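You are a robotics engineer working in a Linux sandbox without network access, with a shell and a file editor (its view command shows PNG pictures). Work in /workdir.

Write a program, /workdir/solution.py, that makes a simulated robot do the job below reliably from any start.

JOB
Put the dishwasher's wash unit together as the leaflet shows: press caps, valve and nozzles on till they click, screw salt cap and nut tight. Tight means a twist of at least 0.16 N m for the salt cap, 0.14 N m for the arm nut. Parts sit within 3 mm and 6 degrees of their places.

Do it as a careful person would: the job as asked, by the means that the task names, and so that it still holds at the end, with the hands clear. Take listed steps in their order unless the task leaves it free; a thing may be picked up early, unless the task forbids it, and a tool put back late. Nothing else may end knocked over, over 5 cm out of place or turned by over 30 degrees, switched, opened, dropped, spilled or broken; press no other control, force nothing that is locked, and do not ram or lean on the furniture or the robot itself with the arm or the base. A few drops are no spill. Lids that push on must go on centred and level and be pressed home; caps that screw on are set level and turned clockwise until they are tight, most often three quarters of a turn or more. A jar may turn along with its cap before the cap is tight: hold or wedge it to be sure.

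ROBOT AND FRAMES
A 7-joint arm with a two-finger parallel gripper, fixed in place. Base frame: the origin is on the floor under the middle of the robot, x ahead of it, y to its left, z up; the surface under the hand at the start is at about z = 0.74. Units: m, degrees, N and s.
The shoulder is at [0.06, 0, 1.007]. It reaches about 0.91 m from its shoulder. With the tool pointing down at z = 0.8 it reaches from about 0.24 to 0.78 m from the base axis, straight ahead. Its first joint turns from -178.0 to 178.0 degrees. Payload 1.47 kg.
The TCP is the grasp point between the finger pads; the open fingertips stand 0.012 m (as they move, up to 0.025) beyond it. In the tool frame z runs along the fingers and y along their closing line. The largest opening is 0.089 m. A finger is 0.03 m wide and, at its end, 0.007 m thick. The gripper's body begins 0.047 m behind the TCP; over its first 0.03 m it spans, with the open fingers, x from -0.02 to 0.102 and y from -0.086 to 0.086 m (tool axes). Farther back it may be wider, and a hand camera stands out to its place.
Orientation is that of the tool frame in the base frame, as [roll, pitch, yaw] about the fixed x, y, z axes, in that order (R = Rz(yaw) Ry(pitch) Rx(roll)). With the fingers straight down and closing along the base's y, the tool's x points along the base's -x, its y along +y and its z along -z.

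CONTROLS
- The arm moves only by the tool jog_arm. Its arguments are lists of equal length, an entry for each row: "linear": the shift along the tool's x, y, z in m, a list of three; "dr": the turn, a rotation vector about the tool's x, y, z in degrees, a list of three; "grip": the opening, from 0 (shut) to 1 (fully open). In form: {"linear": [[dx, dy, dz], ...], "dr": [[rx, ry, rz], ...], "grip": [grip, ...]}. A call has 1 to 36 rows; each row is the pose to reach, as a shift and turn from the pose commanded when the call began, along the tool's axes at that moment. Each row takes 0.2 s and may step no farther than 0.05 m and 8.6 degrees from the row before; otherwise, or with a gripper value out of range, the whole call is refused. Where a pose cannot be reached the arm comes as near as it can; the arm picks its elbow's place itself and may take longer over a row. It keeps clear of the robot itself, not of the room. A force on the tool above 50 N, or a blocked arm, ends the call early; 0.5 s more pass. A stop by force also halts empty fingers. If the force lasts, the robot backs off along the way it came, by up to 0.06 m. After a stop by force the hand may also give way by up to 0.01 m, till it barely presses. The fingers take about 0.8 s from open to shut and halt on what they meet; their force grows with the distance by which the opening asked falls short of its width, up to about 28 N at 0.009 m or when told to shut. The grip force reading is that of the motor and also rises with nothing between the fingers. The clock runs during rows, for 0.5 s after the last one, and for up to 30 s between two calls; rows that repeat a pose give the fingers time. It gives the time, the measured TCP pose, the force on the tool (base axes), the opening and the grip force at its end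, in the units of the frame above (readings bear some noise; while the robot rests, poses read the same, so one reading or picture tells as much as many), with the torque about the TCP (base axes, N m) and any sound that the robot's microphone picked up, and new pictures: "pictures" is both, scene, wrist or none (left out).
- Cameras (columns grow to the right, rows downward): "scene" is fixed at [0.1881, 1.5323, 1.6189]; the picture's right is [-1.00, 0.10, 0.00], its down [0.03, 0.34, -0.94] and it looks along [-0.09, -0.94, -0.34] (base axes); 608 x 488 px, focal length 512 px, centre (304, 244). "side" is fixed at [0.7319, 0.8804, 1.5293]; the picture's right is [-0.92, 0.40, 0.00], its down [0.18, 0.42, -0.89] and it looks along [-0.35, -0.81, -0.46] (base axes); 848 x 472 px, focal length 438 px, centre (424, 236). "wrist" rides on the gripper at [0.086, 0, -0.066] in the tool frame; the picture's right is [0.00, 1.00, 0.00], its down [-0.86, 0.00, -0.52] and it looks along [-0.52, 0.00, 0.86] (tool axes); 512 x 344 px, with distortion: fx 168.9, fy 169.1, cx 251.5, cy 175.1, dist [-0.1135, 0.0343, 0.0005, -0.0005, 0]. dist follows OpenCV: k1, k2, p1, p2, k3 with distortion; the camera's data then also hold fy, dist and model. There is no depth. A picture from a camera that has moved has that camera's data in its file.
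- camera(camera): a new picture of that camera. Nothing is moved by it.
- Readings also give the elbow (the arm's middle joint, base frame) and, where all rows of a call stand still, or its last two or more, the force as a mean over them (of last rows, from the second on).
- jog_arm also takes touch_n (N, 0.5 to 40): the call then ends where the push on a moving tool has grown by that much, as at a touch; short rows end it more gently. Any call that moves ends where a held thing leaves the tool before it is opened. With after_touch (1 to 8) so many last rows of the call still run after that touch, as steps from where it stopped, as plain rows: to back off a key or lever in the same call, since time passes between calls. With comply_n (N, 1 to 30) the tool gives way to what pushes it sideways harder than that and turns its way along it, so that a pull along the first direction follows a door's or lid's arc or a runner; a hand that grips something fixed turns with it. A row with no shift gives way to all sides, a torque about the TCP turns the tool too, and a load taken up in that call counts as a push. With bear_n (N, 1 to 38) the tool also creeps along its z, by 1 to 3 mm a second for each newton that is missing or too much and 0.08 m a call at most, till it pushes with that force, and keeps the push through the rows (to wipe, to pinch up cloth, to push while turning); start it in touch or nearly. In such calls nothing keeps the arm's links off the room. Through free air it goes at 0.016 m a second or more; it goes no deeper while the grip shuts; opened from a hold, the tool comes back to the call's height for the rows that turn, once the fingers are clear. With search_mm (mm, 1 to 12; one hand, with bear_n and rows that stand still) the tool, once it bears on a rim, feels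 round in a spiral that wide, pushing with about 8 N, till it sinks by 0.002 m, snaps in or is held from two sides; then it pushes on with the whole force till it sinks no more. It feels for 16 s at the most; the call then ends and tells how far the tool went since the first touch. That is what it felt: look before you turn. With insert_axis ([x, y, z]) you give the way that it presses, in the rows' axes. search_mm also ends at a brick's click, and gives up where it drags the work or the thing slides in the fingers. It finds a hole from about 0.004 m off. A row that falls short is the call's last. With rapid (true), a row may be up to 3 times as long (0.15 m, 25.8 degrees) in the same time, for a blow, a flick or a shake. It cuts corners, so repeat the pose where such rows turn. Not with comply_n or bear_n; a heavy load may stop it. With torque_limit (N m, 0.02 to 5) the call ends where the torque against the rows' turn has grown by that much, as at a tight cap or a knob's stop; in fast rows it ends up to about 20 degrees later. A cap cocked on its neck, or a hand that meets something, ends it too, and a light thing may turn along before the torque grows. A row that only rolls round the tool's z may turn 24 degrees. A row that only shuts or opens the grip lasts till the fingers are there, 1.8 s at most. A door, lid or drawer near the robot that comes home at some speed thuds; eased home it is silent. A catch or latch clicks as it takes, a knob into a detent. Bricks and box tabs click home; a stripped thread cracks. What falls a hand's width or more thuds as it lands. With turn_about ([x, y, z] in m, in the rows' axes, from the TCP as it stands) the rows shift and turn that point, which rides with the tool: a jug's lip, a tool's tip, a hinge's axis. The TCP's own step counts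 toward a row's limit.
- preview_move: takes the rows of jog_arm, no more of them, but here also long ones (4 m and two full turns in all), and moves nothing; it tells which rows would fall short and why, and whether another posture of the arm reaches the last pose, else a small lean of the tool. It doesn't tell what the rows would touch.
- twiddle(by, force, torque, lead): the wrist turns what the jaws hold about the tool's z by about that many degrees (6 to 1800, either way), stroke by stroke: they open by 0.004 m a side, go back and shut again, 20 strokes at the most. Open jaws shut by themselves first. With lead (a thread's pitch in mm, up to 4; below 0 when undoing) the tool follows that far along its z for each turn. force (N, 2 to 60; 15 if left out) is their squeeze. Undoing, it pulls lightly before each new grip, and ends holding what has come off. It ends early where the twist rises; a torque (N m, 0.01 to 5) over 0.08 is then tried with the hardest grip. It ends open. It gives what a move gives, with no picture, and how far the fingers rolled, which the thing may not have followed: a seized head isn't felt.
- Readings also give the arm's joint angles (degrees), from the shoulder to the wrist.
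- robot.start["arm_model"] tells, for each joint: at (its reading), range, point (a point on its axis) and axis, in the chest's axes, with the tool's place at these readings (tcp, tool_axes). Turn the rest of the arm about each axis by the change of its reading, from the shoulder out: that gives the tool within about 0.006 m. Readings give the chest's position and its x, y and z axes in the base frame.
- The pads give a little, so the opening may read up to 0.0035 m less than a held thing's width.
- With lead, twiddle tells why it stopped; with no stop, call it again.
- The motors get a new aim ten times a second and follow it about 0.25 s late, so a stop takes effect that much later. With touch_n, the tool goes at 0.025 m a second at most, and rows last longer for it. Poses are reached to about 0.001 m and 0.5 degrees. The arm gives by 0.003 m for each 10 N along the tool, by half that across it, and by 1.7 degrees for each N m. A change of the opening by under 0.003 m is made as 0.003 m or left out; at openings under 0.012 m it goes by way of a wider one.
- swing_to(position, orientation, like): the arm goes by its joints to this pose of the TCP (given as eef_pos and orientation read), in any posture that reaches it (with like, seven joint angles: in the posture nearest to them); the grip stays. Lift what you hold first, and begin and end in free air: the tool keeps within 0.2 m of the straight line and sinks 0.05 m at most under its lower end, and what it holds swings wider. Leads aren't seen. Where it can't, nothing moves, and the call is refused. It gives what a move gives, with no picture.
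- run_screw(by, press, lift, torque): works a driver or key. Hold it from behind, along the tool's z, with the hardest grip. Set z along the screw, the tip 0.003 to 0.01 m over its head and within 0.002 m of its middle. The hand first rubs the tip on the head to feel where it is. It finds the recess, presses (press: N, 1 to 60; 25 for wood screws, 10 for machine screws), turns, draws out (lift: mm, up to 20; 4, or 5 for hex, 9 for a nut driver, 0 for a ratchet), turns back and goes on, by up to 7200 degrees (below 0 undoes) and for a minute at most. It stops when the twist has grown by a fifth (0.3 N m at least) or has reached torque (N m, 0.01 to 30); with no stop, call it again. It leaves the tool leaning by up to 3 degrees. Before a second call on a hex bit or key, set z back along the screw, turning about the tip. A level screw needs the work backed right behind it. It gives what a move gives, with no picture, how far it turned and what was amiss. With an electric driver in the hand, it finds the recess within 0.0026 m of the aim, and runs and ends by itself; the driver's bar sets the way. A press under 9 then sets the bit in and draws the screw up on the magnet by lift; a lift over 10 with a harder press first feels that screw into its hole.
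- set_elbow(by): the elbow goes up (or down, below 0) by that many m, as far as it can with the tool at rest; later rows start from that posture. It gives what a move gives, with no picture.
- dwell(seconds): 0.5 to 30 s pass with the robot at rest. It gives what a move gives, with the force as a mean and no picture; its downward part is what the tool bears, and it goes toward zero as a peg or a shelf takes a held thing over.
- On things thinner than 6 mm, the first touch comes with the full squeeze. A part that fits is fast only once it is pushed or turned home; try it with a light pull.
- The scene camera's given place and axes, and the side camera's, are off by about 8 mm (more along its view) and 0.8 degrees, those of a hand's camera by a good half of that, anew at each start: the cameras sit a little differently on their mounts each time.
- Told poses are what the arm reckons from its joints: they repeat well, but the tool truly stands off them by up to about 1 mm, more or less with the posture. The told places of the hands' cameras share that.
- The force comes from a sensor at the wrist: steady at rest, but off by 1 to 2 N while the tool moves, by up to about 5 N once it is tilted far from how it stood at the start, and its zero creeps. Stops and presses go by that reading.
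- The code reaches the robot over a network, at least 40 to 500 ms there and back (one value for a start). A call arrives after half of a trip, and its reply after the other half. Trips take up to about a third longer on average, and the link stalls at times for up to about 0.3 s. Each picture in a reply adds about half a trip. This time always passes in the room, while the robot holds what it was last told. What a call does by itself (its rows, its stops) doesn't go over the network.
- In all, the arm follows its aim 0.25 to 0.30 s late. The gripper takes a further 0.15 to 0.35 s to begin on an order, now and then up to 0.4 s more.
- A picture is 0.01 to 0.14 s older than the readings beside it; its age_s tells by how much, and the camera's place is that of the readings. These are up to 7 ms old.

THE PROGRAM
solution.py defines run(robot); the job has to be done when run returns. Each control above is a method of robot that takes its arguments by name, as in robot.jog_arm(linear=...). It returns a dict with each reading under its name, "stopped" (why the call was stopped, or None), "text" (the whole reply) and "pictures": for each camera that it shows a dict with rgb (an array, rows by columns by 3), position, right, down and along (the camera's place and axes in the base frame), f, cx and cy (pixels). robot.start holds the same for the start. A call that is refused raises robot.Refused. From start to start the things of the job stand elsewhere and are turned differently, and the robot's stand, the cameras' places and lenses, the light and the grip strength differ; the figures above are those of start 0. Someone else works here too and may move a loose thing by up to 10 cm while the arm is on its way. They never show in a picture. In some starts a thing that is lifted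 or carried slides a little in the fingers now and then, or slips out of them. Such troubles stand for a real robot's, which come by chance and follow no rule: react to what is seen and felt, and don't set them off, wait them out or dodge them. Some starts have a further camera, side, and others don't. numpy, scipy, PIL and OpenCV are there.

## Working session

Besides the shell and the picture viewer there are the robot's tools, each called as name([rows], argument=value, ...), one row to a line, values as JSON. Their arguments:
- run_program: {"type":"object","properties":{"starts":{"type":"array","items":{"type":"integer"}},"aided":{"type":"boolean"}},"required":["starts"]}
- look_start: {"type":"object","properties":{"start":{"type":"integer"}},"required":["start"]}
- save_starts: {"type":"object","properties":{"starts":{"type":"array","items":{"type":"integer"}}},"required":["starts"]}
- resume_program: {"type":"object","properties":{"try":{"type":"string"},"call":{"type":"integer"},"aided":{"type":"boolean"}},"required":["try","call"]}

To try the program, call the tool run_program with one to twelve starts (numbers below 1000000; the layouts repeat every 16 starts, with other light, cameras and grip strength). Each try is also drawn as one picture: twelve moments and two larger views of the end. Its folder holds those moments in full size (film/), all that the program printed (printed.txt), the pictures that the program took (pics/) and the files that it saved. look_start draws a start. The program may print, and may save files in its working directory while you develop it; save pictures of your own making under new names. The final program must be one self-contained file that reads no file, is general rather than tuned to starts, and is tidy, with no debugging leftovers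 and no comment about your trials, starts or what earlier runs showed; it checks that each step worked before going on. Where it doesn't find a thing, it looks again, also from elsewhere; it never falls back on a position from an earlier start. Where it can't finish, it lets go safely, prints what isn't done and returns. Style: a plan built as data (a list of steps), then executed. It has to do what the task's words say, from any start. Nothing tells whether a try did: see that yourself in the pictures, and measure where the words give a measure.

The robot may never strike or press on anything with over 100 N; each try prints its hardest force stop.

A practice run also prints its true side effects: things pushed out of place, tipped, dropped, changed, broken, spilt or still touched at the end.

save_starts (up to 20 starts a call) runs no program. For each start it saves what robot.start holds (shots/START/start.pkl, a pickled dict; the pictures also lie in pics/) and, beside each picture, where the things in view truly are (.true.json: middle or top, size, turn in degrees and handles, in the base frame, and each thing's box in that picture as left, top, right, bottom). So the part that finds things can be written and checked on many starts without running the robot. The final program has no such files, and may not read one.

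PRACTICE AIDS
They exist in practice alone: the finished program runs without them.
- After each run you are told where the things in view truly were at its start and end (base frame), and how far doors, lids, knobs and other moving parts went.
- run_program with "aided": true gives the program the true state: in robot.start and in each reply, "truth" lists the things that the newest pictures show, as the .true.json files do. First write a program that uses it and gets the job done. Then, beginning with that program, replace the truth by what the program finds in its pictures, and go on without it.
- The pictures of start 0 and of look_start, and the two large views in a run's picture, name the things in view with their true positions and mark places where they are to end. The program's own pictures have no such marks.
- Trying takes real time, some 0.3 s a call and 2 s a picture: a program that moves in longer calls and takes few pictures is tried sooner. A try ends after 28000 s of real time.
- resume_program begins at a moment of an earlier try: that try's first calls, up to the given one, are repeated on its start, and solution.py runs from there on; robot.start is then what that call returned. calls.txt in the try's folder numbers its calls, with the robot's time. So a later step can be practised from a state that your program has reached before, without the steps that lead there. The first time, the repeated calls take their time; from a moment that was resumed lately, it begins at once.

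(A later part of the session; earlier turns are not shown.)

```bash
cd /workdir && ls -la . src dev old old/src008 && cat build.sh && wc -l src/*
```

```text
.:
total 124
drwxr-xr-x  9 agent agent  4096 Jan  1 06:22 .
drwxr-xr-x 22 root  root   4096 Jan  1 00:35 ..
-rwxr-xr-x  1 agent agent   118 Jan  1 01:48 build.sh
drwxr-xr-x  3 agent agent  4096 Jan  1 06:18 dev
drwxr-xr-x  3 agent agent  4096 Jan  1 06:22 old
drwxr-xr-x  2 agent agent  4096 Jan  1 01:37 pics
drwxr-xr-x 24 agent agent  4096 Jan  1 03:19 runs
drwxr-xr-x 29 agent agent  4096 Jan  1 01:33 shots
-rw-r--r--  1 agent agent   455 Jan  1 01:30 show_true.py
-rw-r--r--  1 agent agent 70208 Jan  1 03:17 solution.py
drwxr-xr-x  2 agent agent  4096 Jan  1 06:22 src
drwxr-xr-x  3 agent agent  4096 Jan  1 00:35 start0

dev:
total 129724
drwxr-xr-x 3 agent agent      4096 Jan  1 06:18 .
drwxr-xr-x 9 agent agent      4096 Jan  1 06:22 ..
-rw-r--r-- 1 agent agent 132509463 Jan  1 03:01 D.pkl
-rw-r--r-- 1 agent agent    110899 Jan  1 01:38 M.pkl
-rw-r--r-- 1 agent agent      1416 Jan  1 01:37 ba0.py
-rw-r--r-- 1 agent agent      2138 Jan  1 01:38 ba1.py
drwxr-xr-x 2 agent agent      4096 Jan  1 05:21 benches
-rw-r--r-- 1 agent agent      3019 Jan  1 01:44 collect.py
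-rw-r--r-- 1 agent agent      1605 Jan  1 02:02 data.py
-rw-r--r-- 1 agent agent      4811 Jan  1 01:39 fitbase.py
-rw-r--r-- 1 agent agent       705 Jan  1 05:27 heights.py
-rw-r--r-- 1 agent agent      1454 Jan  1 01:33 lib0.py
-rw-r--r-- 1 agent agent       581 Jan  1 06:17 low.py
-rw-r--r-- 1 agent agent      1192 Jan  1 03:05 mkbench.py
-rw-r--r-- 1 agent agent      2670 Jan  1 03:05 mock.py
-rw-r--r-- 1 agent agent      2174 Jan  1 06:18 nadirs.py
-rw-r--r-- 1 agent agent      1211 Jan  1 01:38 o1.py
-rw-r--r-- 1 agent agent      1887 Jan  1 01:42 o2.py
-rw-r--r-- 1 agent agent      3202 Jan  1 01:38 poses96.pkl
-rw-r--r-- 1 agent agent      1333 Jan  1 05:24 probes.py
-rw-r--r-- 1 agent agent      1850 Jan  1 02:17 rec.py
-rw-r--r-- 1 agent agent     68358 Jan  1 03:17 sol.py
-rw-r--r-- 1 agent agent      1284 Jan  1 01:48 t1.py
-rw-r--r-- 1 agent agent       842 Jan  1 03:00 t10.py
-rw-r--r-- 1 agent agent      1476 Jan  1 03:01 t11.py
-rw-r--r-- 1 agent agent      1547 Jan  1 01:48 t2.py
-rw-r--r-- 1 agent agent      1455 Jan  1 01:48 t3.py
-rw-r--r-- 1 agent agent      1370 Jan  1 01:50 t4.py
-rw-r--r-- 1 agent agent       832 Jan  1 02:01 t5.py
-rw-r--r-- 1 agent agent      1094 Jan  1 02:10 t6.py
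-rw-r--r-- 1 agent agent       273 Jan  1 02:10 t7.py
-rw-r--r-- 1 agent agent      1044 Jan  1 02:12 t8.py
-rw-r--r-- 1 agent agent       270 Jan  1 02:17 t9.py
-rw-r--r-- 1 agent agent      1303 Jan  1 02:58 view.py
-rw-r--r-- 1 agent agent       608 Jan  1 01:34 vis0.py
-rw-r--r-- 1 agent agent      6217 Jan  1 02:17 x1.py

old:
total 12
drwxr-xr-x 3 agent agent 4096 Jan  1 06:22 .
drwxr-xr-x 9 agent agent 4096 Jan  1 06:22 ..
drwxr-xr-x 2 agent agent 4096 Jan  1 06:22 src008

old/src008:
total 88
drwxr-xr-x 2 agent agent  4096 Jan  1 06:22 .
drwxr-xr-x 3 agent agent  4096 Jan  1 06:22 ..
-rw-r--r-- 1 agent agent  3088 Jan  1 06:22 00_head.py
-rw-r--r-- 1 agent agent 11680 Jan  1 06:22 10_shapes.py
-rw-r--r-- 1 agent agent 15782 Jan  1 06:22 20_vision.py
-rw-r--r-- 1 agent agent  5742 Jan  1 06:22 30_arm.py
-rw-r--r-- 1 agent agent  5860 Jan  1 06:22 40_bench.py
-rw-r--r-- 1 agent agent  9120 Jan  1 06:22 50_looking.py
-rw-r--r-- 1 agent agent 17086 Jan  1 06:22 60_handling.py

src:
total 96
drwxr-xr-x 2 agent agent  4096 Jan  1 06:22 .
drwxr-xr-x 9 agent agent  4096 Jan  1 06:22 ..
-rw-r--r-- 1 agent agent  3088 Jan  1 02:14 00_head.py
-rw-r--r-- 1 agent agent 12620 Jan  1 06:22 10_shapes.py
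-rw-r--r-- 1 agent agent 16901 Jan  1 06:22 20_vision.py
-rw-r--r-- 1 agent agent  8077 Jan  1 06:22 30_arm.py
-rw-r--r-- 1 agent agent  5860 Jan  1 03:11 40_bench.py
-rw-r--r-- 1 agent agent  9120 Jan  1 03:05 50_looking.py
-rw-r--r-- 1 agent agent 17086 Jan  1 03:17 60_handling.py
#!/bin/bash
# build.sh [extra files appended]
cd /workdir; cat src/*.py > dev/sol.py; cat src/*.py "$@" > solution.py
  107 src/00_head.py
  239 src/10_shapes.py
  331 src/20_vision.py
  189 src/30_arm.py
  132 src/40_bench.py
  167 src/50_looking.py
  326 src/60_handling.py
 1491 total
```

```bash
cd /workdir && cat src/00*.py src/10_shapes.py
```

```text
"""Puts the dishwasher's wash unit together as its leaflet shows.

All things are found in the hand camera's pictures by fitting their known outlines. The camera's mount is
calibrated on the unit's base first. Then PLAN is worked through: each part is looked at, taken, checked in the
fingers, set on its seat by feel, pressed or screwed home, and checked in its place.

Lengths are metres and angles degrees, except in the tables of shapes and seats, which are in millimetres.
"""
import re
from dataclasses import dataclass, field
from functools import cached_property

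import cv2
import numpy as np
from scipy import ndimage
from scipy.spatial.transform import Rotation

MM = 0.001
UP = np.array([0.0, 0.0, 1.0])
TABLE_Z = 0.74
SHOULDER = np.array([0.06, 0.0, 1.007])
CAMERA = np.array([0.086, 0.0, -0.066])
FULL_OPENING = 0.0888


# ---------------------------------------------------------------------------------------------------- geometry

def unit(v):
    return v / (np.linalg.norm(v, axis=-1, keepdims=True) + 1e-12)


def turn(axis, degrees):
    return Rotation.from_rotvec(np.asarray(axis, float) * degrees, degrees=True).as_matrix()


def wrap(degrees, period=360.0):
    return (degrees + period / 2) % period - period / 2


def heading(v):
    return np.degrees(np.arctan2(v[1], v[0]))


def level(degrees):
    """The level unit vector with this heading."""
    return turn(UP, degrees)[:, 0]


def azimuth(point):
    return heading(point - SHOULDER)


def at_height(point, z):
    return np.array([point[0], point[1], z])


def apart(a, b):
    """The level distance of two points."""
    return float(np.hypot(a[0] - b[0], a[1] - b[1]))


@dataclass(frozen=True, eq=False)
class Pose:
    p: np.ndarray
    R: np.ndarray = field(default_factory=lambda: np.eye(3))

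    def __call__(self, points):
        return np.asarray(points) @ self.R.T + self.p

    def __matmul__(self, other):
        return Pose(self(other.p), self.R @ other.R)

    def local(self, points):
        return (np.asarray(points) - self.p) @ self.R

    def inverse(self):
        return Pose(-self.p @ self.R, self.R.T)

    def moved(self, shift):
        return Pose(self.p + shift, self.R)

    def nudged(self, twist):
        """Shifted by twist[:3] and turned about its own origin by twist[3:] (radians), in the outer frame."""
        return Pose(self.p + twist[:3], Rotation.from_rotvec(twist[3:]).as_matrix() @ self.R)

    def turned(self, axis, degrees, about):
        R = turn(axis, degrees)
        return Pose(about + R @ (self.p - about), R @ self.R)

    @property
    def yaw(self):
        return heading(self.R[:, 0])

    @property
    def lean(self):
        """The angle between its z axis and the vertical."""
        return float(np.degrees(np.arccos(np.clip(self.R[2, 2], -1, 1))))


def standing(point, yaw=0.0):
    return Pose(np.asarray(point, float), turn(UP, yaw))


def fingertip(opening):
    """How far the fingertips stand beyond the TCP; the fingers swing on links."""
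    return np.sqrt(0.0547 ** 2 - (0.035 - (FULL_OPENING - opening) / 2) ** 2) - 0.030


# ------------------------------------------------------------------------------------------------------ shapes

def circle(r, z, x=0, y=0, outside=0):
    """An edge on an upward face; outside is +1 where it is brighter outside, -1 where darker, 0 where unknown."""
    a = np.linspace(0, 2 * np.pi, int(np.clip(2.5 * r, 16, 48)), endpoint=False)
    points = np.c_[x + r * np.cos(a), y + r * np.sin(a), z + 0 * a]
    return points * MM, np.c_[np.sin(a), -np.cos(a), 0 * a], np.full(len(a), outside)


def polygon(corners, z, outside=0, spacing=5, trim=2):
    """Straight edges on an upward face, the corners given clockwise."""
    points, tangents = [], []
    for a, b in zip(corners, corners[1:] + corners[:1]):
        a, b = np.array([*a, z], float), np.array([*b, z], float)
        length = np.linalg.norm(b - a)
        along = np.linspace(trim, length - trim, max(2, int(length / spacing)))
        points.append(a + along[:, None] * unit(b - a))
        tangents.append(np.tile(unit(b - a), (len(along), 1)))
    points = np.vstack(points)
    return points * MM, np.vstack(tangents), np.full(len(points), outside)


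def rectangle(length, width, z, x=0, y=0, **style):
    a, b = length / 2, width / 2
    return polygon([(x - a, y + b), (x + a, y + b), (x + a, y - b), (x - a, y - b)], z, **style)


def drum(r, z0, z1, x=0, y=0):
    return np.array([r, z0, z1, x, y]) * MM


def block(length, width, z0, z1, x=0, y=0):
    """A box as its middle and its half sizes."""
    return np.array([[x, y, (z0 + z1) / 2], [length / 2, width / 2, (z1 - z0) / 2]]) * MM


@dataclass(frozen=True, eq=False)
class Shape:
    """A thing in its own frame, z up from its foot.

    Drums and blocks are its solids. The edges on its upward faces, the rims and sides of the outlined drums and
    the sides of the rods show in pictures, and from close by the details too; so does its colour, at the points
    of face but not at those of ground."""
    drums: tuple = ()
    blocks: tuple = ()
    edges: tuple = ()
    details: tuple = ()
    outlined: tuple = ()
    rods: tuple = ()
    colour: str = "grey"
    face: np.ndarray = None
    ground: np.ndarray = None
    period: float = 0

    def outline(self, eye):
        """The points, tangents and brightness signs of the edges that show from the eye."""
        edges = self.edges + (self.details if np.linalg.norm(eye) < 0.18 else ())
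        found = [[column[eye[2] > edge[0][:, 2]] for column in edge] for edge in edges]
        for r, z0, z1, x, y in self.outlined:
            for z, outward in ((z1, 1), (z0, -1)):
                points, tangents, signs = circle(r / MM, z / MM, x / MM, y / MM)
                in_front = ((eye - points) * (points - [x, y, z])).sum(1) > 0
                shown = in_front | (outward * (eye[2] - z) > 0)
                found.append((points[shown], tangents[shown], signs[shown]))
        for r, z0, z1, x, y in self.outlined + self.rods:
            distance = apart(eye, (x, y))
            if distance > 1.5 * r:
                heights = np.linspace(z0, z1, int((z1 - z0) / 0.003) + 2)[1:-1, None]
                for side in (1, -1):
                    rim = r * level(heading(eye - [x, y, 0]) + side * np.degrees(np.arccos(r / distance)))
                    found.append((rim + [x, y, 0] + heights * UP, np.tile(UP, (len(heights), 1)),
                                  np.zeros(len(heights))))
        return [np.concatenate(column) for column in zip(*found)]

    def hides(self, eye, points, margin):
        """Which points lie behind its solids, these grown by the margin, as seen from the eye."""
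        rays = points - eye + 1e-9
        spans = []
        for r, z0, z1, x, y in self.drums:
            a, b = (rays[:, :2] ** 2).sum(1), rays[:, :2] @ (eye[:2] - [x, y])
            square = b * b - a * (apart(eye, (x, y)) ** 2 - (r + margin) ** 2)
            root = np.sqrt(np.maximum(square, 0))
            ends = (np.array([[z0 - margin], [z1 + margin]]) - eye[2]) / rays[:, 2]
            spans.append((np.maximum((-b - root) / a, ends.min(0)), np.minimum((-b + root) / a, ends.max(0))))
        for middle, half in self.blocks:
            ends = (np.array([middle - half - margin, middle + half + margin])[:, None] - eye) / rays
            spans.append((ends.min(0).max(1), ends.max(0).min(1)))
        hidden = np.zeros(len(points), bool)
        for enter, leave in spans:
            hidden |= (enter < leave) & (enter < 1) & (leave > 0)
        return hidden

    def distance(self, points):
        """How far the points are from its solids; below 0 inside."""
        nearest = np.full(points.shape[:-1], np.inf)
        outside = [np.stack([np.hypot(points[..., 0] - x, points[..., 1] - y) - r,
                             abs(points[..., 2] - (z0 + z1) / 2) - (z1 - z0) / 2], -1)
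                   for r, z0, z1, x, y in self.drums]
        outside += [abs(points - middle) - half for middle, half in self.blocks]
        for d in outside:
            nearest = np.minimum(nearest, np.linalg.norm(np.maximum(d, 0), axis=-1) + np.minimum(d.max(-1), 0))
        return nearest

    @cached_property
    def skin(self):
        """Points spread over the tops and sides of its solids."""
        points = []
        for r, z0, z1, x, y in self.drums:
            points += [circle(k * r / MM, z / MM, x / MM, y / MM)[0][::int(1 / k)]
                       for z in np.linspace(z0, z1, int((z1 - z0) / 0.01) + 2) for k in (1, 0.4)]
        for middle, half in self.blocks:
            spacing = 0.006 if np.median(half) < 0.1 else 0.012
            axes = [np.linspace(-h, h, int(2 * h / spacing) + 2) for h in half]
            grid = np.stack(np.meshgrid(*axes), -1).reshape(-1, 3)
            points.append(middle + grid[(abs(grid[:, :2]) == half[:2]).any(1) | (grid[:, 2] == half[2])])
        return np.vstack(points)


def round_shape(colour, r, height, hole=0, chamfer=0, under=(), rings=()):
    """A drum with a hole or spot in its top, perhaps chamfered, perhaps standing on a wider one."""
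    walls = (drum(r, under[0][2] / MM if under else 0, height - chamfer), *under)
    crown = (drum(r - chamfer, height - chamfer, height),) if chamfer else ()
    mouth = (circle(hole, height, outside=1),) if hole else ()
    edges = rings + (mouth if hole > 2 else ())
    details = (mouth if hole <= 2 else ()) + ((circle(r - chamfer, height),) if chamfer else ())
    face = np.vstack([circle(hole + k * (r - hole), height)[0] for k in (0.3, 0.5, 0.7)])
    ground = circle(walls[-1][0] / MM + 5, 0)[0]
    return Shape(drums=crown + walls, outlined=walls, edges=edges, details=details, colour=colour, face=face,
                 ground=ground)


def patch(xs, ys, z):
    return np.array([(x, y, z) for x in xs for y in ys]) * MM


DECK = 40
DRAIN, SOCKET, FLOAT_POST, SALT_NECK = (-94, 52), (-32, 60), (30, 60), (96, 52)
FILTER_WELL, RECESS, SPINDLE = (-88, -50), (72, -52), (0, 0)
WELLS = ((DRAIN, 20.5, 23.5, 10.2), (SOCKET, 8.3, 11.5, 8.1), (SALT_NECK, 16.9, 20.5, 13.2),
         (FILTER_WELL, 27.3, 30.5, 12.2))
SPIGOTS = (-109, -77, -45, 45, 77, 109)

BASE = Shape(
    blocks=(block(280, 190, 0, DECK), block(16, 20, 12, 28, -94, 105), block(16, 20, 12, 28, 94, 105)),
    drums=(drum(5, DECK, DECK + 80), drum(4, DECK, DECK + 34, *FLOAT_POST), drum(3, DECK, DECK + 19, *DRAIN),
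           *(drum(outer, DECK, DECK + rim, *at) for at, _, outer, rim in WELLS)),
    edges=(*(circle(inner, DECK + rim, *at, outside=1) for at, inner, _, rim in WELLS),
           rectangle(88, 36, DECK + 0.2, *RECESS, outside=1),
           rectangle(266.5, 176.5, DECK + 0.4, outside=-1, trim=10)),
    rods=(drum(5, DECK + 10, DECK + 58),),
    face=patch(range(-120, 130, 10), (-12, 12, 22), DECK), period=360)
LEAFLET = Shape(blocks=(block(420, 297, -3, 0, 0, 148.5),), edges=(rectangle(420, 297, 0, 0, 148.5, spacing=10),),
                colour="paper", face=patch(range(-200, 210, 10), (4, 8), 0), period=360)
TRAY_FLOOR, TRAY_SIZE = 4, (308, 248)
TRAY = Shape(blocks=(*(block(308, 5, 0, 12, 0, y) for y in (-121.5, 121.5)),
                     *(block(5, 248, 0, 12, x, 0) for x in (-151.5, 151.5))),
             edges=(rectangle(308, 248, 12, spacing=8, trim=12),),
             colour="teal", face=patch(range(-140, 141, 20), (-110, -100, 100, 110), 12), period=180)
SIEVE = Shape(blocks=(block(100, 48, 0, 2), block(30, 11, 2, 22)), edges=(rectangle(100, 48, 2, spacing=3),),
              colour="paper", face=patch((-45, -37, -29, 29, 37, 45), range(-18, 19, 6), 2),
              ground=rectangle(112, 60, 0)[0], period=180)
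SPRAY_ARM = Shape(
    blocks=(block(240, 22, 0, 14), block(140, 28, 0, 14)),
    drums=(drum(18, 0, 14), *(drum(4, 14, 22, x) for x in SPIGOTS)),
    edges=(circle(5.4, 14, outside=1), *(circle(3.8, 22, x, outside=-1) for x in SPIGOTS),
           polygon([(-120, 10.5), (0, 15.5), (120, 10.5), (120, -10.5), (0, -15.5), (-120, -10.5)], 14, trim=6)),
    rods=tuple(drum(4, 14, 22, x) for x in SPIGOTS),
    face=patch((-95, -90, -63, -58, -30, -20, 20, 30, 58, 63, 90, 95), (-6, 0, 6), 14),
    ground=rectangle(252, 48, 0, spacing=10)[0], period=180)


@dataclass(frozen=True, eq=False)
class Kind:
    """A kind of part: its shape, its top, how far below the top the fingers reach, and its width across y and x."""
    shape: Shape
    top: float
    hold: float
    widths: tuple


KINDS = {
    "salt strainer": Kind(round_shape("green", 16, 26, rings=(circle(13.3, 26, outside=1),)), 26, 10, (32,)),
    "float": Kind(round_shape("white", 13, 20, hole=4.1), 20, 15, (26,)),
    "drain rotor": Kind(round_shape("yellow", 7, 25, hole=2.9, under=(drum(18, 0, 2),)), 25, 11, (14,)),
    "salt cap": Kind(round_shape("black", 26, 31, chamfer=1.9), 31, 13, (51,)),
    "float cap": Kind(round_shape("green", 8, 15, chamfer=1.9), 15, 11, (16,)),
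    "drain cover": Kind(round_shape("white", 28, 30.5), 31, 20, (56,)),
    "fine filter": Kind(round_shape("grey", 26.6, 32, hole=23.2), 32, 16, (53,)),
    "check valve": Kind(round_shape("red", 8, 26, hole=3.3, chamfer=1.9), 26, 14, (16,)),
    "sump sieve": Kind(SIEVE, 22, 15, (11, 30)),
    "coarse filter": Kind(round_shape("blue", 7, 46, under=(drum(22.3, 0, 30),), rings=(circle(19.6, 30, outside=1),)),
                          46, 12, (14,)),
    "feed tower": Kind(round_shape("black", 15, 42, hole=5.9), 42, 16, (30,)),
    "bearing ring": Kind(round_shape("red", 13, 10, hole=5.9), 10, 8, (26,)),
    "spray arm": Kind(SPRAY_ARM, 14, 11, (36,)),
    "arm nut": Kind(round_shape("grey", 14, 18, chamfer=1.9), 18, 13, (28,)),
    "blue nozzle": Kind(round_shape("blue", 8, 18, hole=1.4, chamfer=1.9), 18, 13, (16,)),
    "orange nozzle": Kind(round_shape("orange", 8, 18, hole=1.4, chamfer=1.9), 18, 13, (16,)),
}


# -------------------------------------------------------------------------------------------------------- the plan

@dataclass(frozen=True, eq=False)
class Step:
    """A part, what is done with it, and its place on the base.

    The heights are those of its foot over the deck: it passes over what it is to cover, meets its guide at entry,
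    comes to rest there under a light push, and ends at home. A screw has a pitch and is tight at the torque."""
    action: str
    part: str
    at: tuple
    entry: float
    rest: float
    home: float
    over: float = 0
    pitch: float = 0
    torque: float = 0


PLAN = [
    Step("lay", "salt strainer", SALT_NECK, entry=13.2, rest=0, home=0),
    Step("lay", "float", FLOAT_POST, entry=33.7, rest=0, home=0),
    Step("lay", "drain rotor", DRAIN, entry=19, rest=0, home=0),
    Step("screw", "salt cap", SALT_NECK, over=26, entry=14, rest=6.9, home=1, pitch=4, torque=0.16),
    Step("press", "float cap", FLOAT_POST, entry=33.7, rest=27.2, home=25.9),
    Step("press", "drain cover", DRAIN, over=25, entry=11, rest=1.3, home=0),
    Step("lay", "fine filter", FILTER_WELL, entry=12.2, rest=0, home=0),
    Step("press", "check valve", SOCKET, entry=8.4, rest=8.4, home=0),
    Step("lay", "sump sieve", RECESS, entry=5.2, rest=0, home=0),
    Step("lay", "coarse filter", FILTER_WELL, entry=32, rest=2.6, home=2.6),
    Step("lay", "feed tower", SPINDLE, entry=80, rest=0, home=0),
    Step("lay", "bearing ring", SPINDLE, entry=80, rest=42, home=42),
    Step("lay", "spray arm", SPINDLE, entry=80, rest=52, home=52),
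    Step("screw", "arm nut", SPINDLE, entry=80, rest=76.5, home=69.1, pitch=1.25, torque=0.14),
    *(Step("press", "blue nozzle", (x, 0), entry=74.2, rest=74.2, home=66) for x in (-45, 45, -77, 77)),
    *(Step("press", "orange nozzle", (x, 0), entry=74.2, rest=74.2, home=66) for x in (-109, 109)),
]
```

```bash
cd /workdir && cat src/20_vision.py
```

```text
# ---------------------------------------------------------------------------------------------------- pictures

@dataclass(eq=False)
class Body:
    shape: Shape
    pose: Pose

    @property
    def skin(self):
        return self.pose(self.shape.skin)

    def gap_to(self, points):
        return self.shape.distance(self.pose.local(points)).min(initial=1.0)

    def overlaps(self, other):
        near = apart(self.pose.p, other.pose.p) < 0.4
        return near and min(self.gap_to(other.skin), other.gap_to(self.skin)) < -0.0015


def sample(image, uv, how=cv2.INTER_LINEAR):
    """The image's values at these pixels."""
    count = uv.size // 2
    grid = np.zeros((count // 256 + 1, 256, 2), np.float32)
    grid.reshape(-1, 2)[:count] = uv.reshape(-1, 2)
    values = cv2.remap(image, grid, None, how, borderMode=cv2.BORDER_REPLICATE)
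    return values.reshape(-1, *image.shape[2:])[:count].reshape(uv.shape[:-1] + image.shape[2:])


def ramp(value, zero, one):
    return np.clip((value - zero) / (one - zero), 0, 1)


HUES = {"blue": (-0.33, 0.47), "yellow": (0.15, -0.72), "orange": (0.52, -0.55), "red": (0.8, -0.08),
        "green": (-0.45, -0.42), "teal": (-0.25, -0.06), "wood": (0.19, -0.25)}
LIGHTNESS = {"white": (0.15, 0.45, 8, 9), "grey": (-0.6, -0.25, 0.45, 0.75), "black": (-9, -8, -0.35, 0.05),
             "paper": (-9, -8, 8, 9)}


def colour_likeness(image, free, colour):
    """Hues are told by log(R/G) and log(B/G); neutral tones by their lightness against the ground nearby."""
    logs = np.log(image + 8)
    chroma = logs[..., ::2] - logs[..., 1:2]
    strength = np.linalg.norm(chroma, axis=2)

    def hue(name):
        typical = np.array(HUES[name])
        agreement = chroma @ unit(typical) / (strength + 1e-6)
        return ramp(strength / np.linalg.norm(typical), 0.45, 0.75) * ramp(agreement, 0.88, 0.96)

    if colour in HUES:
        return hue(colour).astype(np.float32)
    ground = (np.maximum(hue("teal"), hue("wood")) + 0.01) * free + 1e-6
    light = ndimage.gaussian_filter((logs[..., 2] * ground)[::4, ::4], 6) / ndimage.gaussian_filter(ground[::4, ::4], 6)
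    lightness = logs.max(2) - cv2.resize(light, image.shape[1::-1])
    a, b, c, d = LIGHTNESS[colour]
    return (ramp(strength, 0.22, 0.12) * ramp(lightness, a, b) * ramp(lightness, d, c)).astype(np.float32)


class Picture:
    """A picture of the hand camera, with the tool's pose and the part of it that the hand leaves free."""

    def __init__(self, reply, mount, white):
        shot = reply["pictures"]["wrist"]
        self.image = cv2.GaussianBlur(shot["rgb"].astype(np.float32), (0, 0), 0.6)
        self.white = white
        self.maps = {}
        self.told = Pose(np.array(shot["position"]), np.column_stack([shot["right"], shot["down"], shot["along"]]))
        self.focal = np.array([shot["f"], shot.get("fy", shot["f"])])
        self.centre = np.array([shot["cx"], shot["cy"]]) - 0.5
        self.distortion = shot.get("dist", np.zeros(5))
        self.tool = tool_pose(reply)
        self.opening = reply["grip_width"]
        self.remount(mount)

    def remount(self, mount):
        self.camera = self.told @ mount
        self.free = np.zeros(self.image.shape[:2], np.uint8)
        self.free[4:262, 4:-4] = 1
        tip, inner = fingertip(self.opening), self.opening / 2
        for side in (1, -1):
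            finger = [(x, side * y, z) for x in (-0.017, 0.017)
                      for y, z in ((inner - 0.001, tip + 0.002), (inner + 0.010, tip + 0.002),
                                   (inner - 0.001, tip - 0.04), (inner + 0.018, tip - 0.04))]
            link = [(x, side * y, z) for x in (-0.02, 0.022)
                    for y, z in ((inner - 0.001, tip - 0.036), (inner + 0.034, tip - 0.036),
                                 (0.01, -0.047), (inner + 0.05, -0.047))]
            for corners in (finger, link):
                hull = cv2.convexHull(self.project(self.tool(corners)).astype(np.int32))
                cv2.fillConvexPoly(self.free, hull, 0)

    def project(self, points):
        local = self.camera.local(points)
        depth = np.maximum(local[..., 2], 1e-3)
        x, y = np.clip(local[..., 0] / depth, -4, 4), np.clip(local[..., 1] / depth, -4, 4)
        k1, k2, p1, p2, k3 = self.distortion
        r2 = x * x + y * y
        gain = 1 + r2 * (k1 + r2 * (k2 + r2 * k3))
        bent = np.stack([x * gain + 2 * p1 * x * y + p2 * (r2 + 2 * x * x),
                         y * gain + p1 * (r2 + 2 * y * y) + 2 * p2 * x * y], -1)
        return self.centre + self.focal * bent

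    def shows(self, points, blockers=(), margin=0.0015):
        """Which points are in the picture, and hidden neither by the hand nor by the blockers."""
        shown = sample(self.free, self.project(points), cv2.INTER_NEAREST) > 0
        for other in blockers:
            hidden = other.shape.hides(other.pose.local(self.camera.p), other.pose.local(points).reshape(-1, 3), margin)
            shown &= ~hidden.reshape(shown.shape)
        return shown

    def colours(self, points):
        return sample(self.image, self.project(points))

    def likeness(self, colour):
        """For each pixel, 0 to 1: how well it agrees with the named colour."""
        if (colour, *self.white) not in self.maps:
            self.maps[(colour, *self.white)] = colour_likeness(self.image / self.white, self.free, colour)
        return self.maps[(colour, *self.white)]

    def outline(self, body, blockers=()):
        """The body's edges as they should show here: points, pixels, pixel normals and brightness signs."""
        eye = body.pose.local(self.camera.p)
        points, tangents, signs = body.shape.outline(eye)
        placed = body.pose(points)
        shown = self.shows(placed, blockers) & ~body.shape.hides(eye, points, -0.0003)
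        placed, tangents = placed[shown], tangents[shown] @ body.pose.R.T
        pixels = self.project(placed)
        along = unit(self.project(placed + 1e-4 * tangents) - pixels)
        return placed, pixels, np.c_[along[:, 1], -along[:, 0]], signs[shown]

    def edge_offsets(self, pixels, normals, signs, reach):
        """How far along each normal the best edge lies (pixels), and how strong it is."""
        steps = np.arange(-reach - 1, reach + 1.01, 0.25)
        line = pixels[:, None] + steps[None, :, None] * normals[:, None]
        across = normals[:, None, ::-1] * [0.8, -0.8]
        profile = sum(sample(self.image, line + k * across, cv2.INTER_CUBIC) for k in (-1, 0, 1)) / 3
        strength = edge_strength(profile[:, 4:] - profile[:, :-4], signs[:, None])
        steps = steps[2:-2]
        before, here, after = strength[:, :-2], strength[:, 1:-1], strength[:, 2:]
        peaks = np.where((here >= before) & (here > after), here, 0)
        best = (peaks * np.exp(-(steps[1:-1] / reach) ** 2)).argmax(1)
        rows = np.arange(len(best))
        a, b, c = before[rows, best], here[rows, best], after[rows, best]
        return steps[best + 1] + 0.125 * np.clip((a - c) / (a - 2 * b + c - 1e-6), -1, 1), peaks[rows, best]


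def edge_strength(slope, signs):
    return np.where(signs == 0, np.sqrt((slope ** 2).mean(-1)), slope.mean(-1) * signs)


def tool_pose(reply):
    return Pose(np.array(reply["eef_pos"], float),
                Rotation.from_euler("xyz", reply["orientation"], degrees=True).as_matrix())


# ---------------------------------------------------------------------------------------------- fitting outlines

WEAKEST_EDGE = 3.0
EDGE_NOISE = 0.5
LOOSE, FIXED = 1.0, 1e-5


def edge_equations(picture, body, blockers, reach):
    """Weighted equations on the shift of the body's edge points: points, gradients, misses; and the counts."""
    points, pixels, normals, signs = picture.outline(body, blockers)
    if len(points) == 0:
        return points, points, np.zeros(0), np.zeros(2)
    offsets, strength = picture.edge_offsets(pixels, normals, signs, reach)
    gradients = np.column_stack([((picture.project(points + 1e-5 * axis) - pixels) * normals).sum(1) / 1e-5
                                 for axis in np.eye(3)])
    trust = np.clip(strength / WEAKEST_EDGE - 0.7, 0, 1) / (1 + (offsets / (0.35 * reach)) ** 2)
    weight = np.sqrt(trust) / EDGE_NOISE
    matched = (strength > WEAKEST_EDGE) & (abs(offsets) < 0.9)
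    return points, gradients * weight[:, None], offsets * weight, np.array([matched.sum(), len(points)])


def fit(body, pictures, spread, blockers=(), axes=np.eye(3), reaches=(4, 3, 2, 1.5, 1.5)):
    """Moves the body onto its edges. spread tells how far it may shift along the axes and turn about them.

    Returns the body, the share of its edge points that match, and their number."""
    start, twist = body.pose, np.zeros(6)
    both = np.kron(np.eye(2), axes)
    prior = both @ np.diag(1 / np.asarray(spread, float) ** 2) @ both.T
    counts = np.zeros(2)
    for reach in reaches:
        normal, right, counts = prior.copy(), -prior @ twist, np.zeros(2)
        for picture in pictures:
            points, gradients, misses, count = edge_equations(picture, body, blockers, reach)
            rows = np.c_[gradients, np.cross(points - body.pose.p, gradients)]
            normal += rows.T @ rows
            right += rows.T @ misses
            counts += count
        twist += np.linalg.solve(normal, right)
        body = Body(body.shape, start.nudged(twist))
    return body, counts[0] / max(counts[1], 1), int(counts[1])


def likeliest(body, picture, poses, blockers=()):
    """The body at the one of these nearby poses at which most of its edges show."""
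    points, _, normals, signs = picture.outline(body, blockers)
    if len(points) == 0:
        return body
    pixels = picture.project(np.array([pose(body.pose.local(points)) for pose in poses]))
    slope = sample(picture.image, pixels + normals / 2) - sample(picture.image, pixels - normals / 2)
    votes = np.sqrt(np.clip(edge_strength(slope, signs), 0, 10 * WEAKEST_EDGE)).sum(1)
    return Body(body.shape, poses[votes.argmax()])


def locate(body, picture, blockers, rise=0.0007):
    """Fits a body that stands within a few millimetres of its pose; returns it and the share of matching edges."""
    steps = np.arange(-0.004, 0.0041, 0.0004)
    body = likeliest(body, picture, [body.pose.moved((x, y, 0)) for x in steps for y in steps], blockers)
    reaches = (4, 3, 2, 1.5, 1.5) if body.shape.period else (1.5, 1.5, 1.5)
    return fit(body, [picture], (0.01, 0.01, rise, FIXED, FIXED, 0.1), blockers, reaches=reaches)[:2]


def calibrate(base, pictures, mount):
    """Fits the base's place on the table together with the camera's mount, from pictures at several wrist turns."""
    prior = np.diag(1 / np.array([LOOSE, LOOSE, 0.0003, FIXED, FIXED, LOOSE] + [0.01] * 3 + [0.02] * 3) ** 2)
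    start, twist = base.pose, np.zeros(12)
    counts = np.zeros(2)
    for reach in (9, 7, 5, 4, 3, 2, 2, 1.5, 1.5):
        normal, right, counts = prior.copy(), -prior @ twist, np.zeros(2)
        for picture in pictures:
            points, gradients, misses, count = edge_equations(picture, base, (), reach)
            axes = picture.told.R
            rows = np.c_[gradients, np.cross(points - base.pose.p, gradients),
                         -gradients @ axes, -np.cross(points - picture.camera.p, gradients) @ axes]
            normal += rows.T @ rows
            right += rows.T @ misses
            counts += count
        twist += np.linalg.solve(normal, right)
        base = Body(base.shape, start.nudged(twist[:6]))
        for picture in pictures:
            picture.remount(mount.nudged(twist[6:]))
    return base, mount.nudged(twist[6:]), counts[0] / max(counts[1], 1)


# ------------------------------------------------------------------------------------------------ finding things

def templates(shape, rest, height, cell):
    """For each turn of the thing as it rests: kernels for its colour and for the run of its edges near this height."""
    points, tangents, _ = shape.outline(rest.local(10 * UP))
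    points, tangents = rest(points), tangents @ rest.R.T
    near = (abs(points[:, 2] - height) < 0.016) & (abs(tangents[:, 2]) < 0.9)
    points, tangents, face = points[near], tangents[near], rest(shape.face)
    runs = np.arctan2(tangents[:, 1], tangents[:, 0])
    size = np.linalg.norm(points[:, :2], axis=1).max()
    half = int(size / cell) + 3
    period = shape.period or 360 * (45 < rest.lean < 135)

    def kernel(at, values):
        cells = np.rint(at[:, :2] / cell).astype(int).clip(-half, half) + half
        grid = np.zeros((2 * half + 1,) * 2, np.float32)
        np.add.at(grid, (cells[:, 1], cells[:, 0]), values / len(at))
        return grid

    for yaw in np.arange(0, period, min(20, np.degrees(2.5 * cell / size))) if period else [0]:
        R, doubled = turn(UP, yaw), 2 * (runs + np.radians(yaw))
        yield yaw, [kernel(face @ R.T, 1), *(kernel(points @ R.T, w) for w in (1, np.cos(doubled), np.sin(doubled)))]


def candidates(shape, rest, pictures, middle, radius, floor, blockers, cell, count):
    """The likeliest poses of a thing that rests on this floor, from the pictures laid over one another at its top."""
    height = float(np.median(rest(shape.face)[:, 2]))
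    steps = np.arange(-radius, radius, cell)
    grid = np.stack([*np.meshgrid(middle[0] + steps, middle[1] + steps), np.full((len(steps),) * 2, floor + height)], -1)
    colour, along, aslant, total = np.zeros((4, *grid.shape[:2]), np.float32)
    for picture in pictures:
        rays = grid - picture.camera.p
        weight = (rays[..., 2] / (rays ** 2).sum(-1)) ** 2 * (np.hypot(rays[..., 0], rays[..., 1]) < -1.7 * rays[..., 2])
        weight[weight > 0] *= picture.shows(grid[weight > 0], blockers)
        pixels = picture.project(grid)
        view = cv2.GaussianBlur(np.log(sample(picture.image, pixels) + 20), (0, 0), 0.7)
        gx, gy = (cv2.Sobel(view, cv2.CV_32F, *order, scale=1 / 8) for order in ((1, 0), (0, 1)))
        energy = (gx ** 2 + gy ** 2).mean(2) + 0.02 ** 2
        colour += weight * sample(picture.likeness(shape.colour), pixels)
        along += weight * (gy ** 2 - gx ** 2).mean(2) / energy
        aslant += weight * -2 * (gx * gy).mean(2) / energy
        total += weight
    seen = (total > 0).astype(np.float32)
    colour, along, aslant = (layer / (total + 1e-6) for layer in (colour, along, aslant))
    best, best_yaw = np.zeros((2, *seen.shape))
    for yaw, (face, edge, cosine, sine) in templates(shape, rest, height, cell):
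        edges = cv2.filter2D(along, -1, cosine) + cv2.filter2D(aslant, -1, sine)
        score = np.maximum(edges, 0) * cv2.filter2D(colour, -1, face) / np.maximum(cv2.filter2D(seen, -1, edge), 0.6)
        best_yaw[score > best] = yaw
        best = np.maximum(best, score)
    peaks = np.argwhere((best == ndimage.maximum_filter(best, 9)) & (best > 0.04))
    peaks = sorted(map(tuple, peaks), key=lambda at: -best[at])[:count]
    return [standing(at_height(grid[at], floor), best_yaw[at]) @ rest for at in peaks]


def colour_share(body, pictures, blockers=(), points=None):
    """How much of the body's colour shows at its face, or at other points of its frame."""
    points = body.pose(body.shape.face if points is None else points)
    values = [sample(p.likeness(body.shape.colour), p.project(points))[p.shows(points, blockers)] for p in pictures]
    values = np.concatenate(values)
    return float(values.mean()) if len(values) else 0.0


def best_views(body, pictures, blockers, count=4):
    """The pictures that show the body best."""
    face = body.pose(body.shape.face)

    def worth(picture):
        ray = face.mean(0) - picture.camera.p
        return picture.shows(face, blockers).mean() * (ray[2] / (ray @ ray)) ** 2

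    ranked = sorted(pictures, key=worth, reverse=True)
    return [p for p in ranked[:count] if worth(p) >= 0.2 * worth(ranked[0])]


def judge(body, pictures, spread, blockers):
    """Fits the body; returns it and a score from 0 to 1 for how well its edges and its colour agree."""
    pictures = best_views(body, pictures, blockers)
    body, edges, count = fit(body, pictures, spread, blockers)
    score = edges * colour_share(body, pictures, blockers) ** 0.5 * min(1, count / 20)
    if body.shape.ground is not None and body.pose.p[2] < TABLE_Z + 0.02:
        score *= 1 - 0.6 * colour_share(body, pictures, [body, *blockers], body.shape.ground) ** 2
    return body, score


def search(shape, pictures, middle, radius, blockers=(), rest=Pose(np.zeros(3)), floor=TABLE_Z + 0.002, cell=0.0015,
           count=4):
    """The places where a thing of this shape may be, as (score, body), the best first."""
    spread = [0.01, 0.01, 0.002, FIXED, FIXED, 0.1]
    found = [judge(Body(shape, pose), pictures, spread, blockers)[::-1]
             for pose in candidates(shape, rest, pictures, middle, radius, floor, blockers, cell, count)]
    return sorted(found, key=lambda entry: -entry[0])
```

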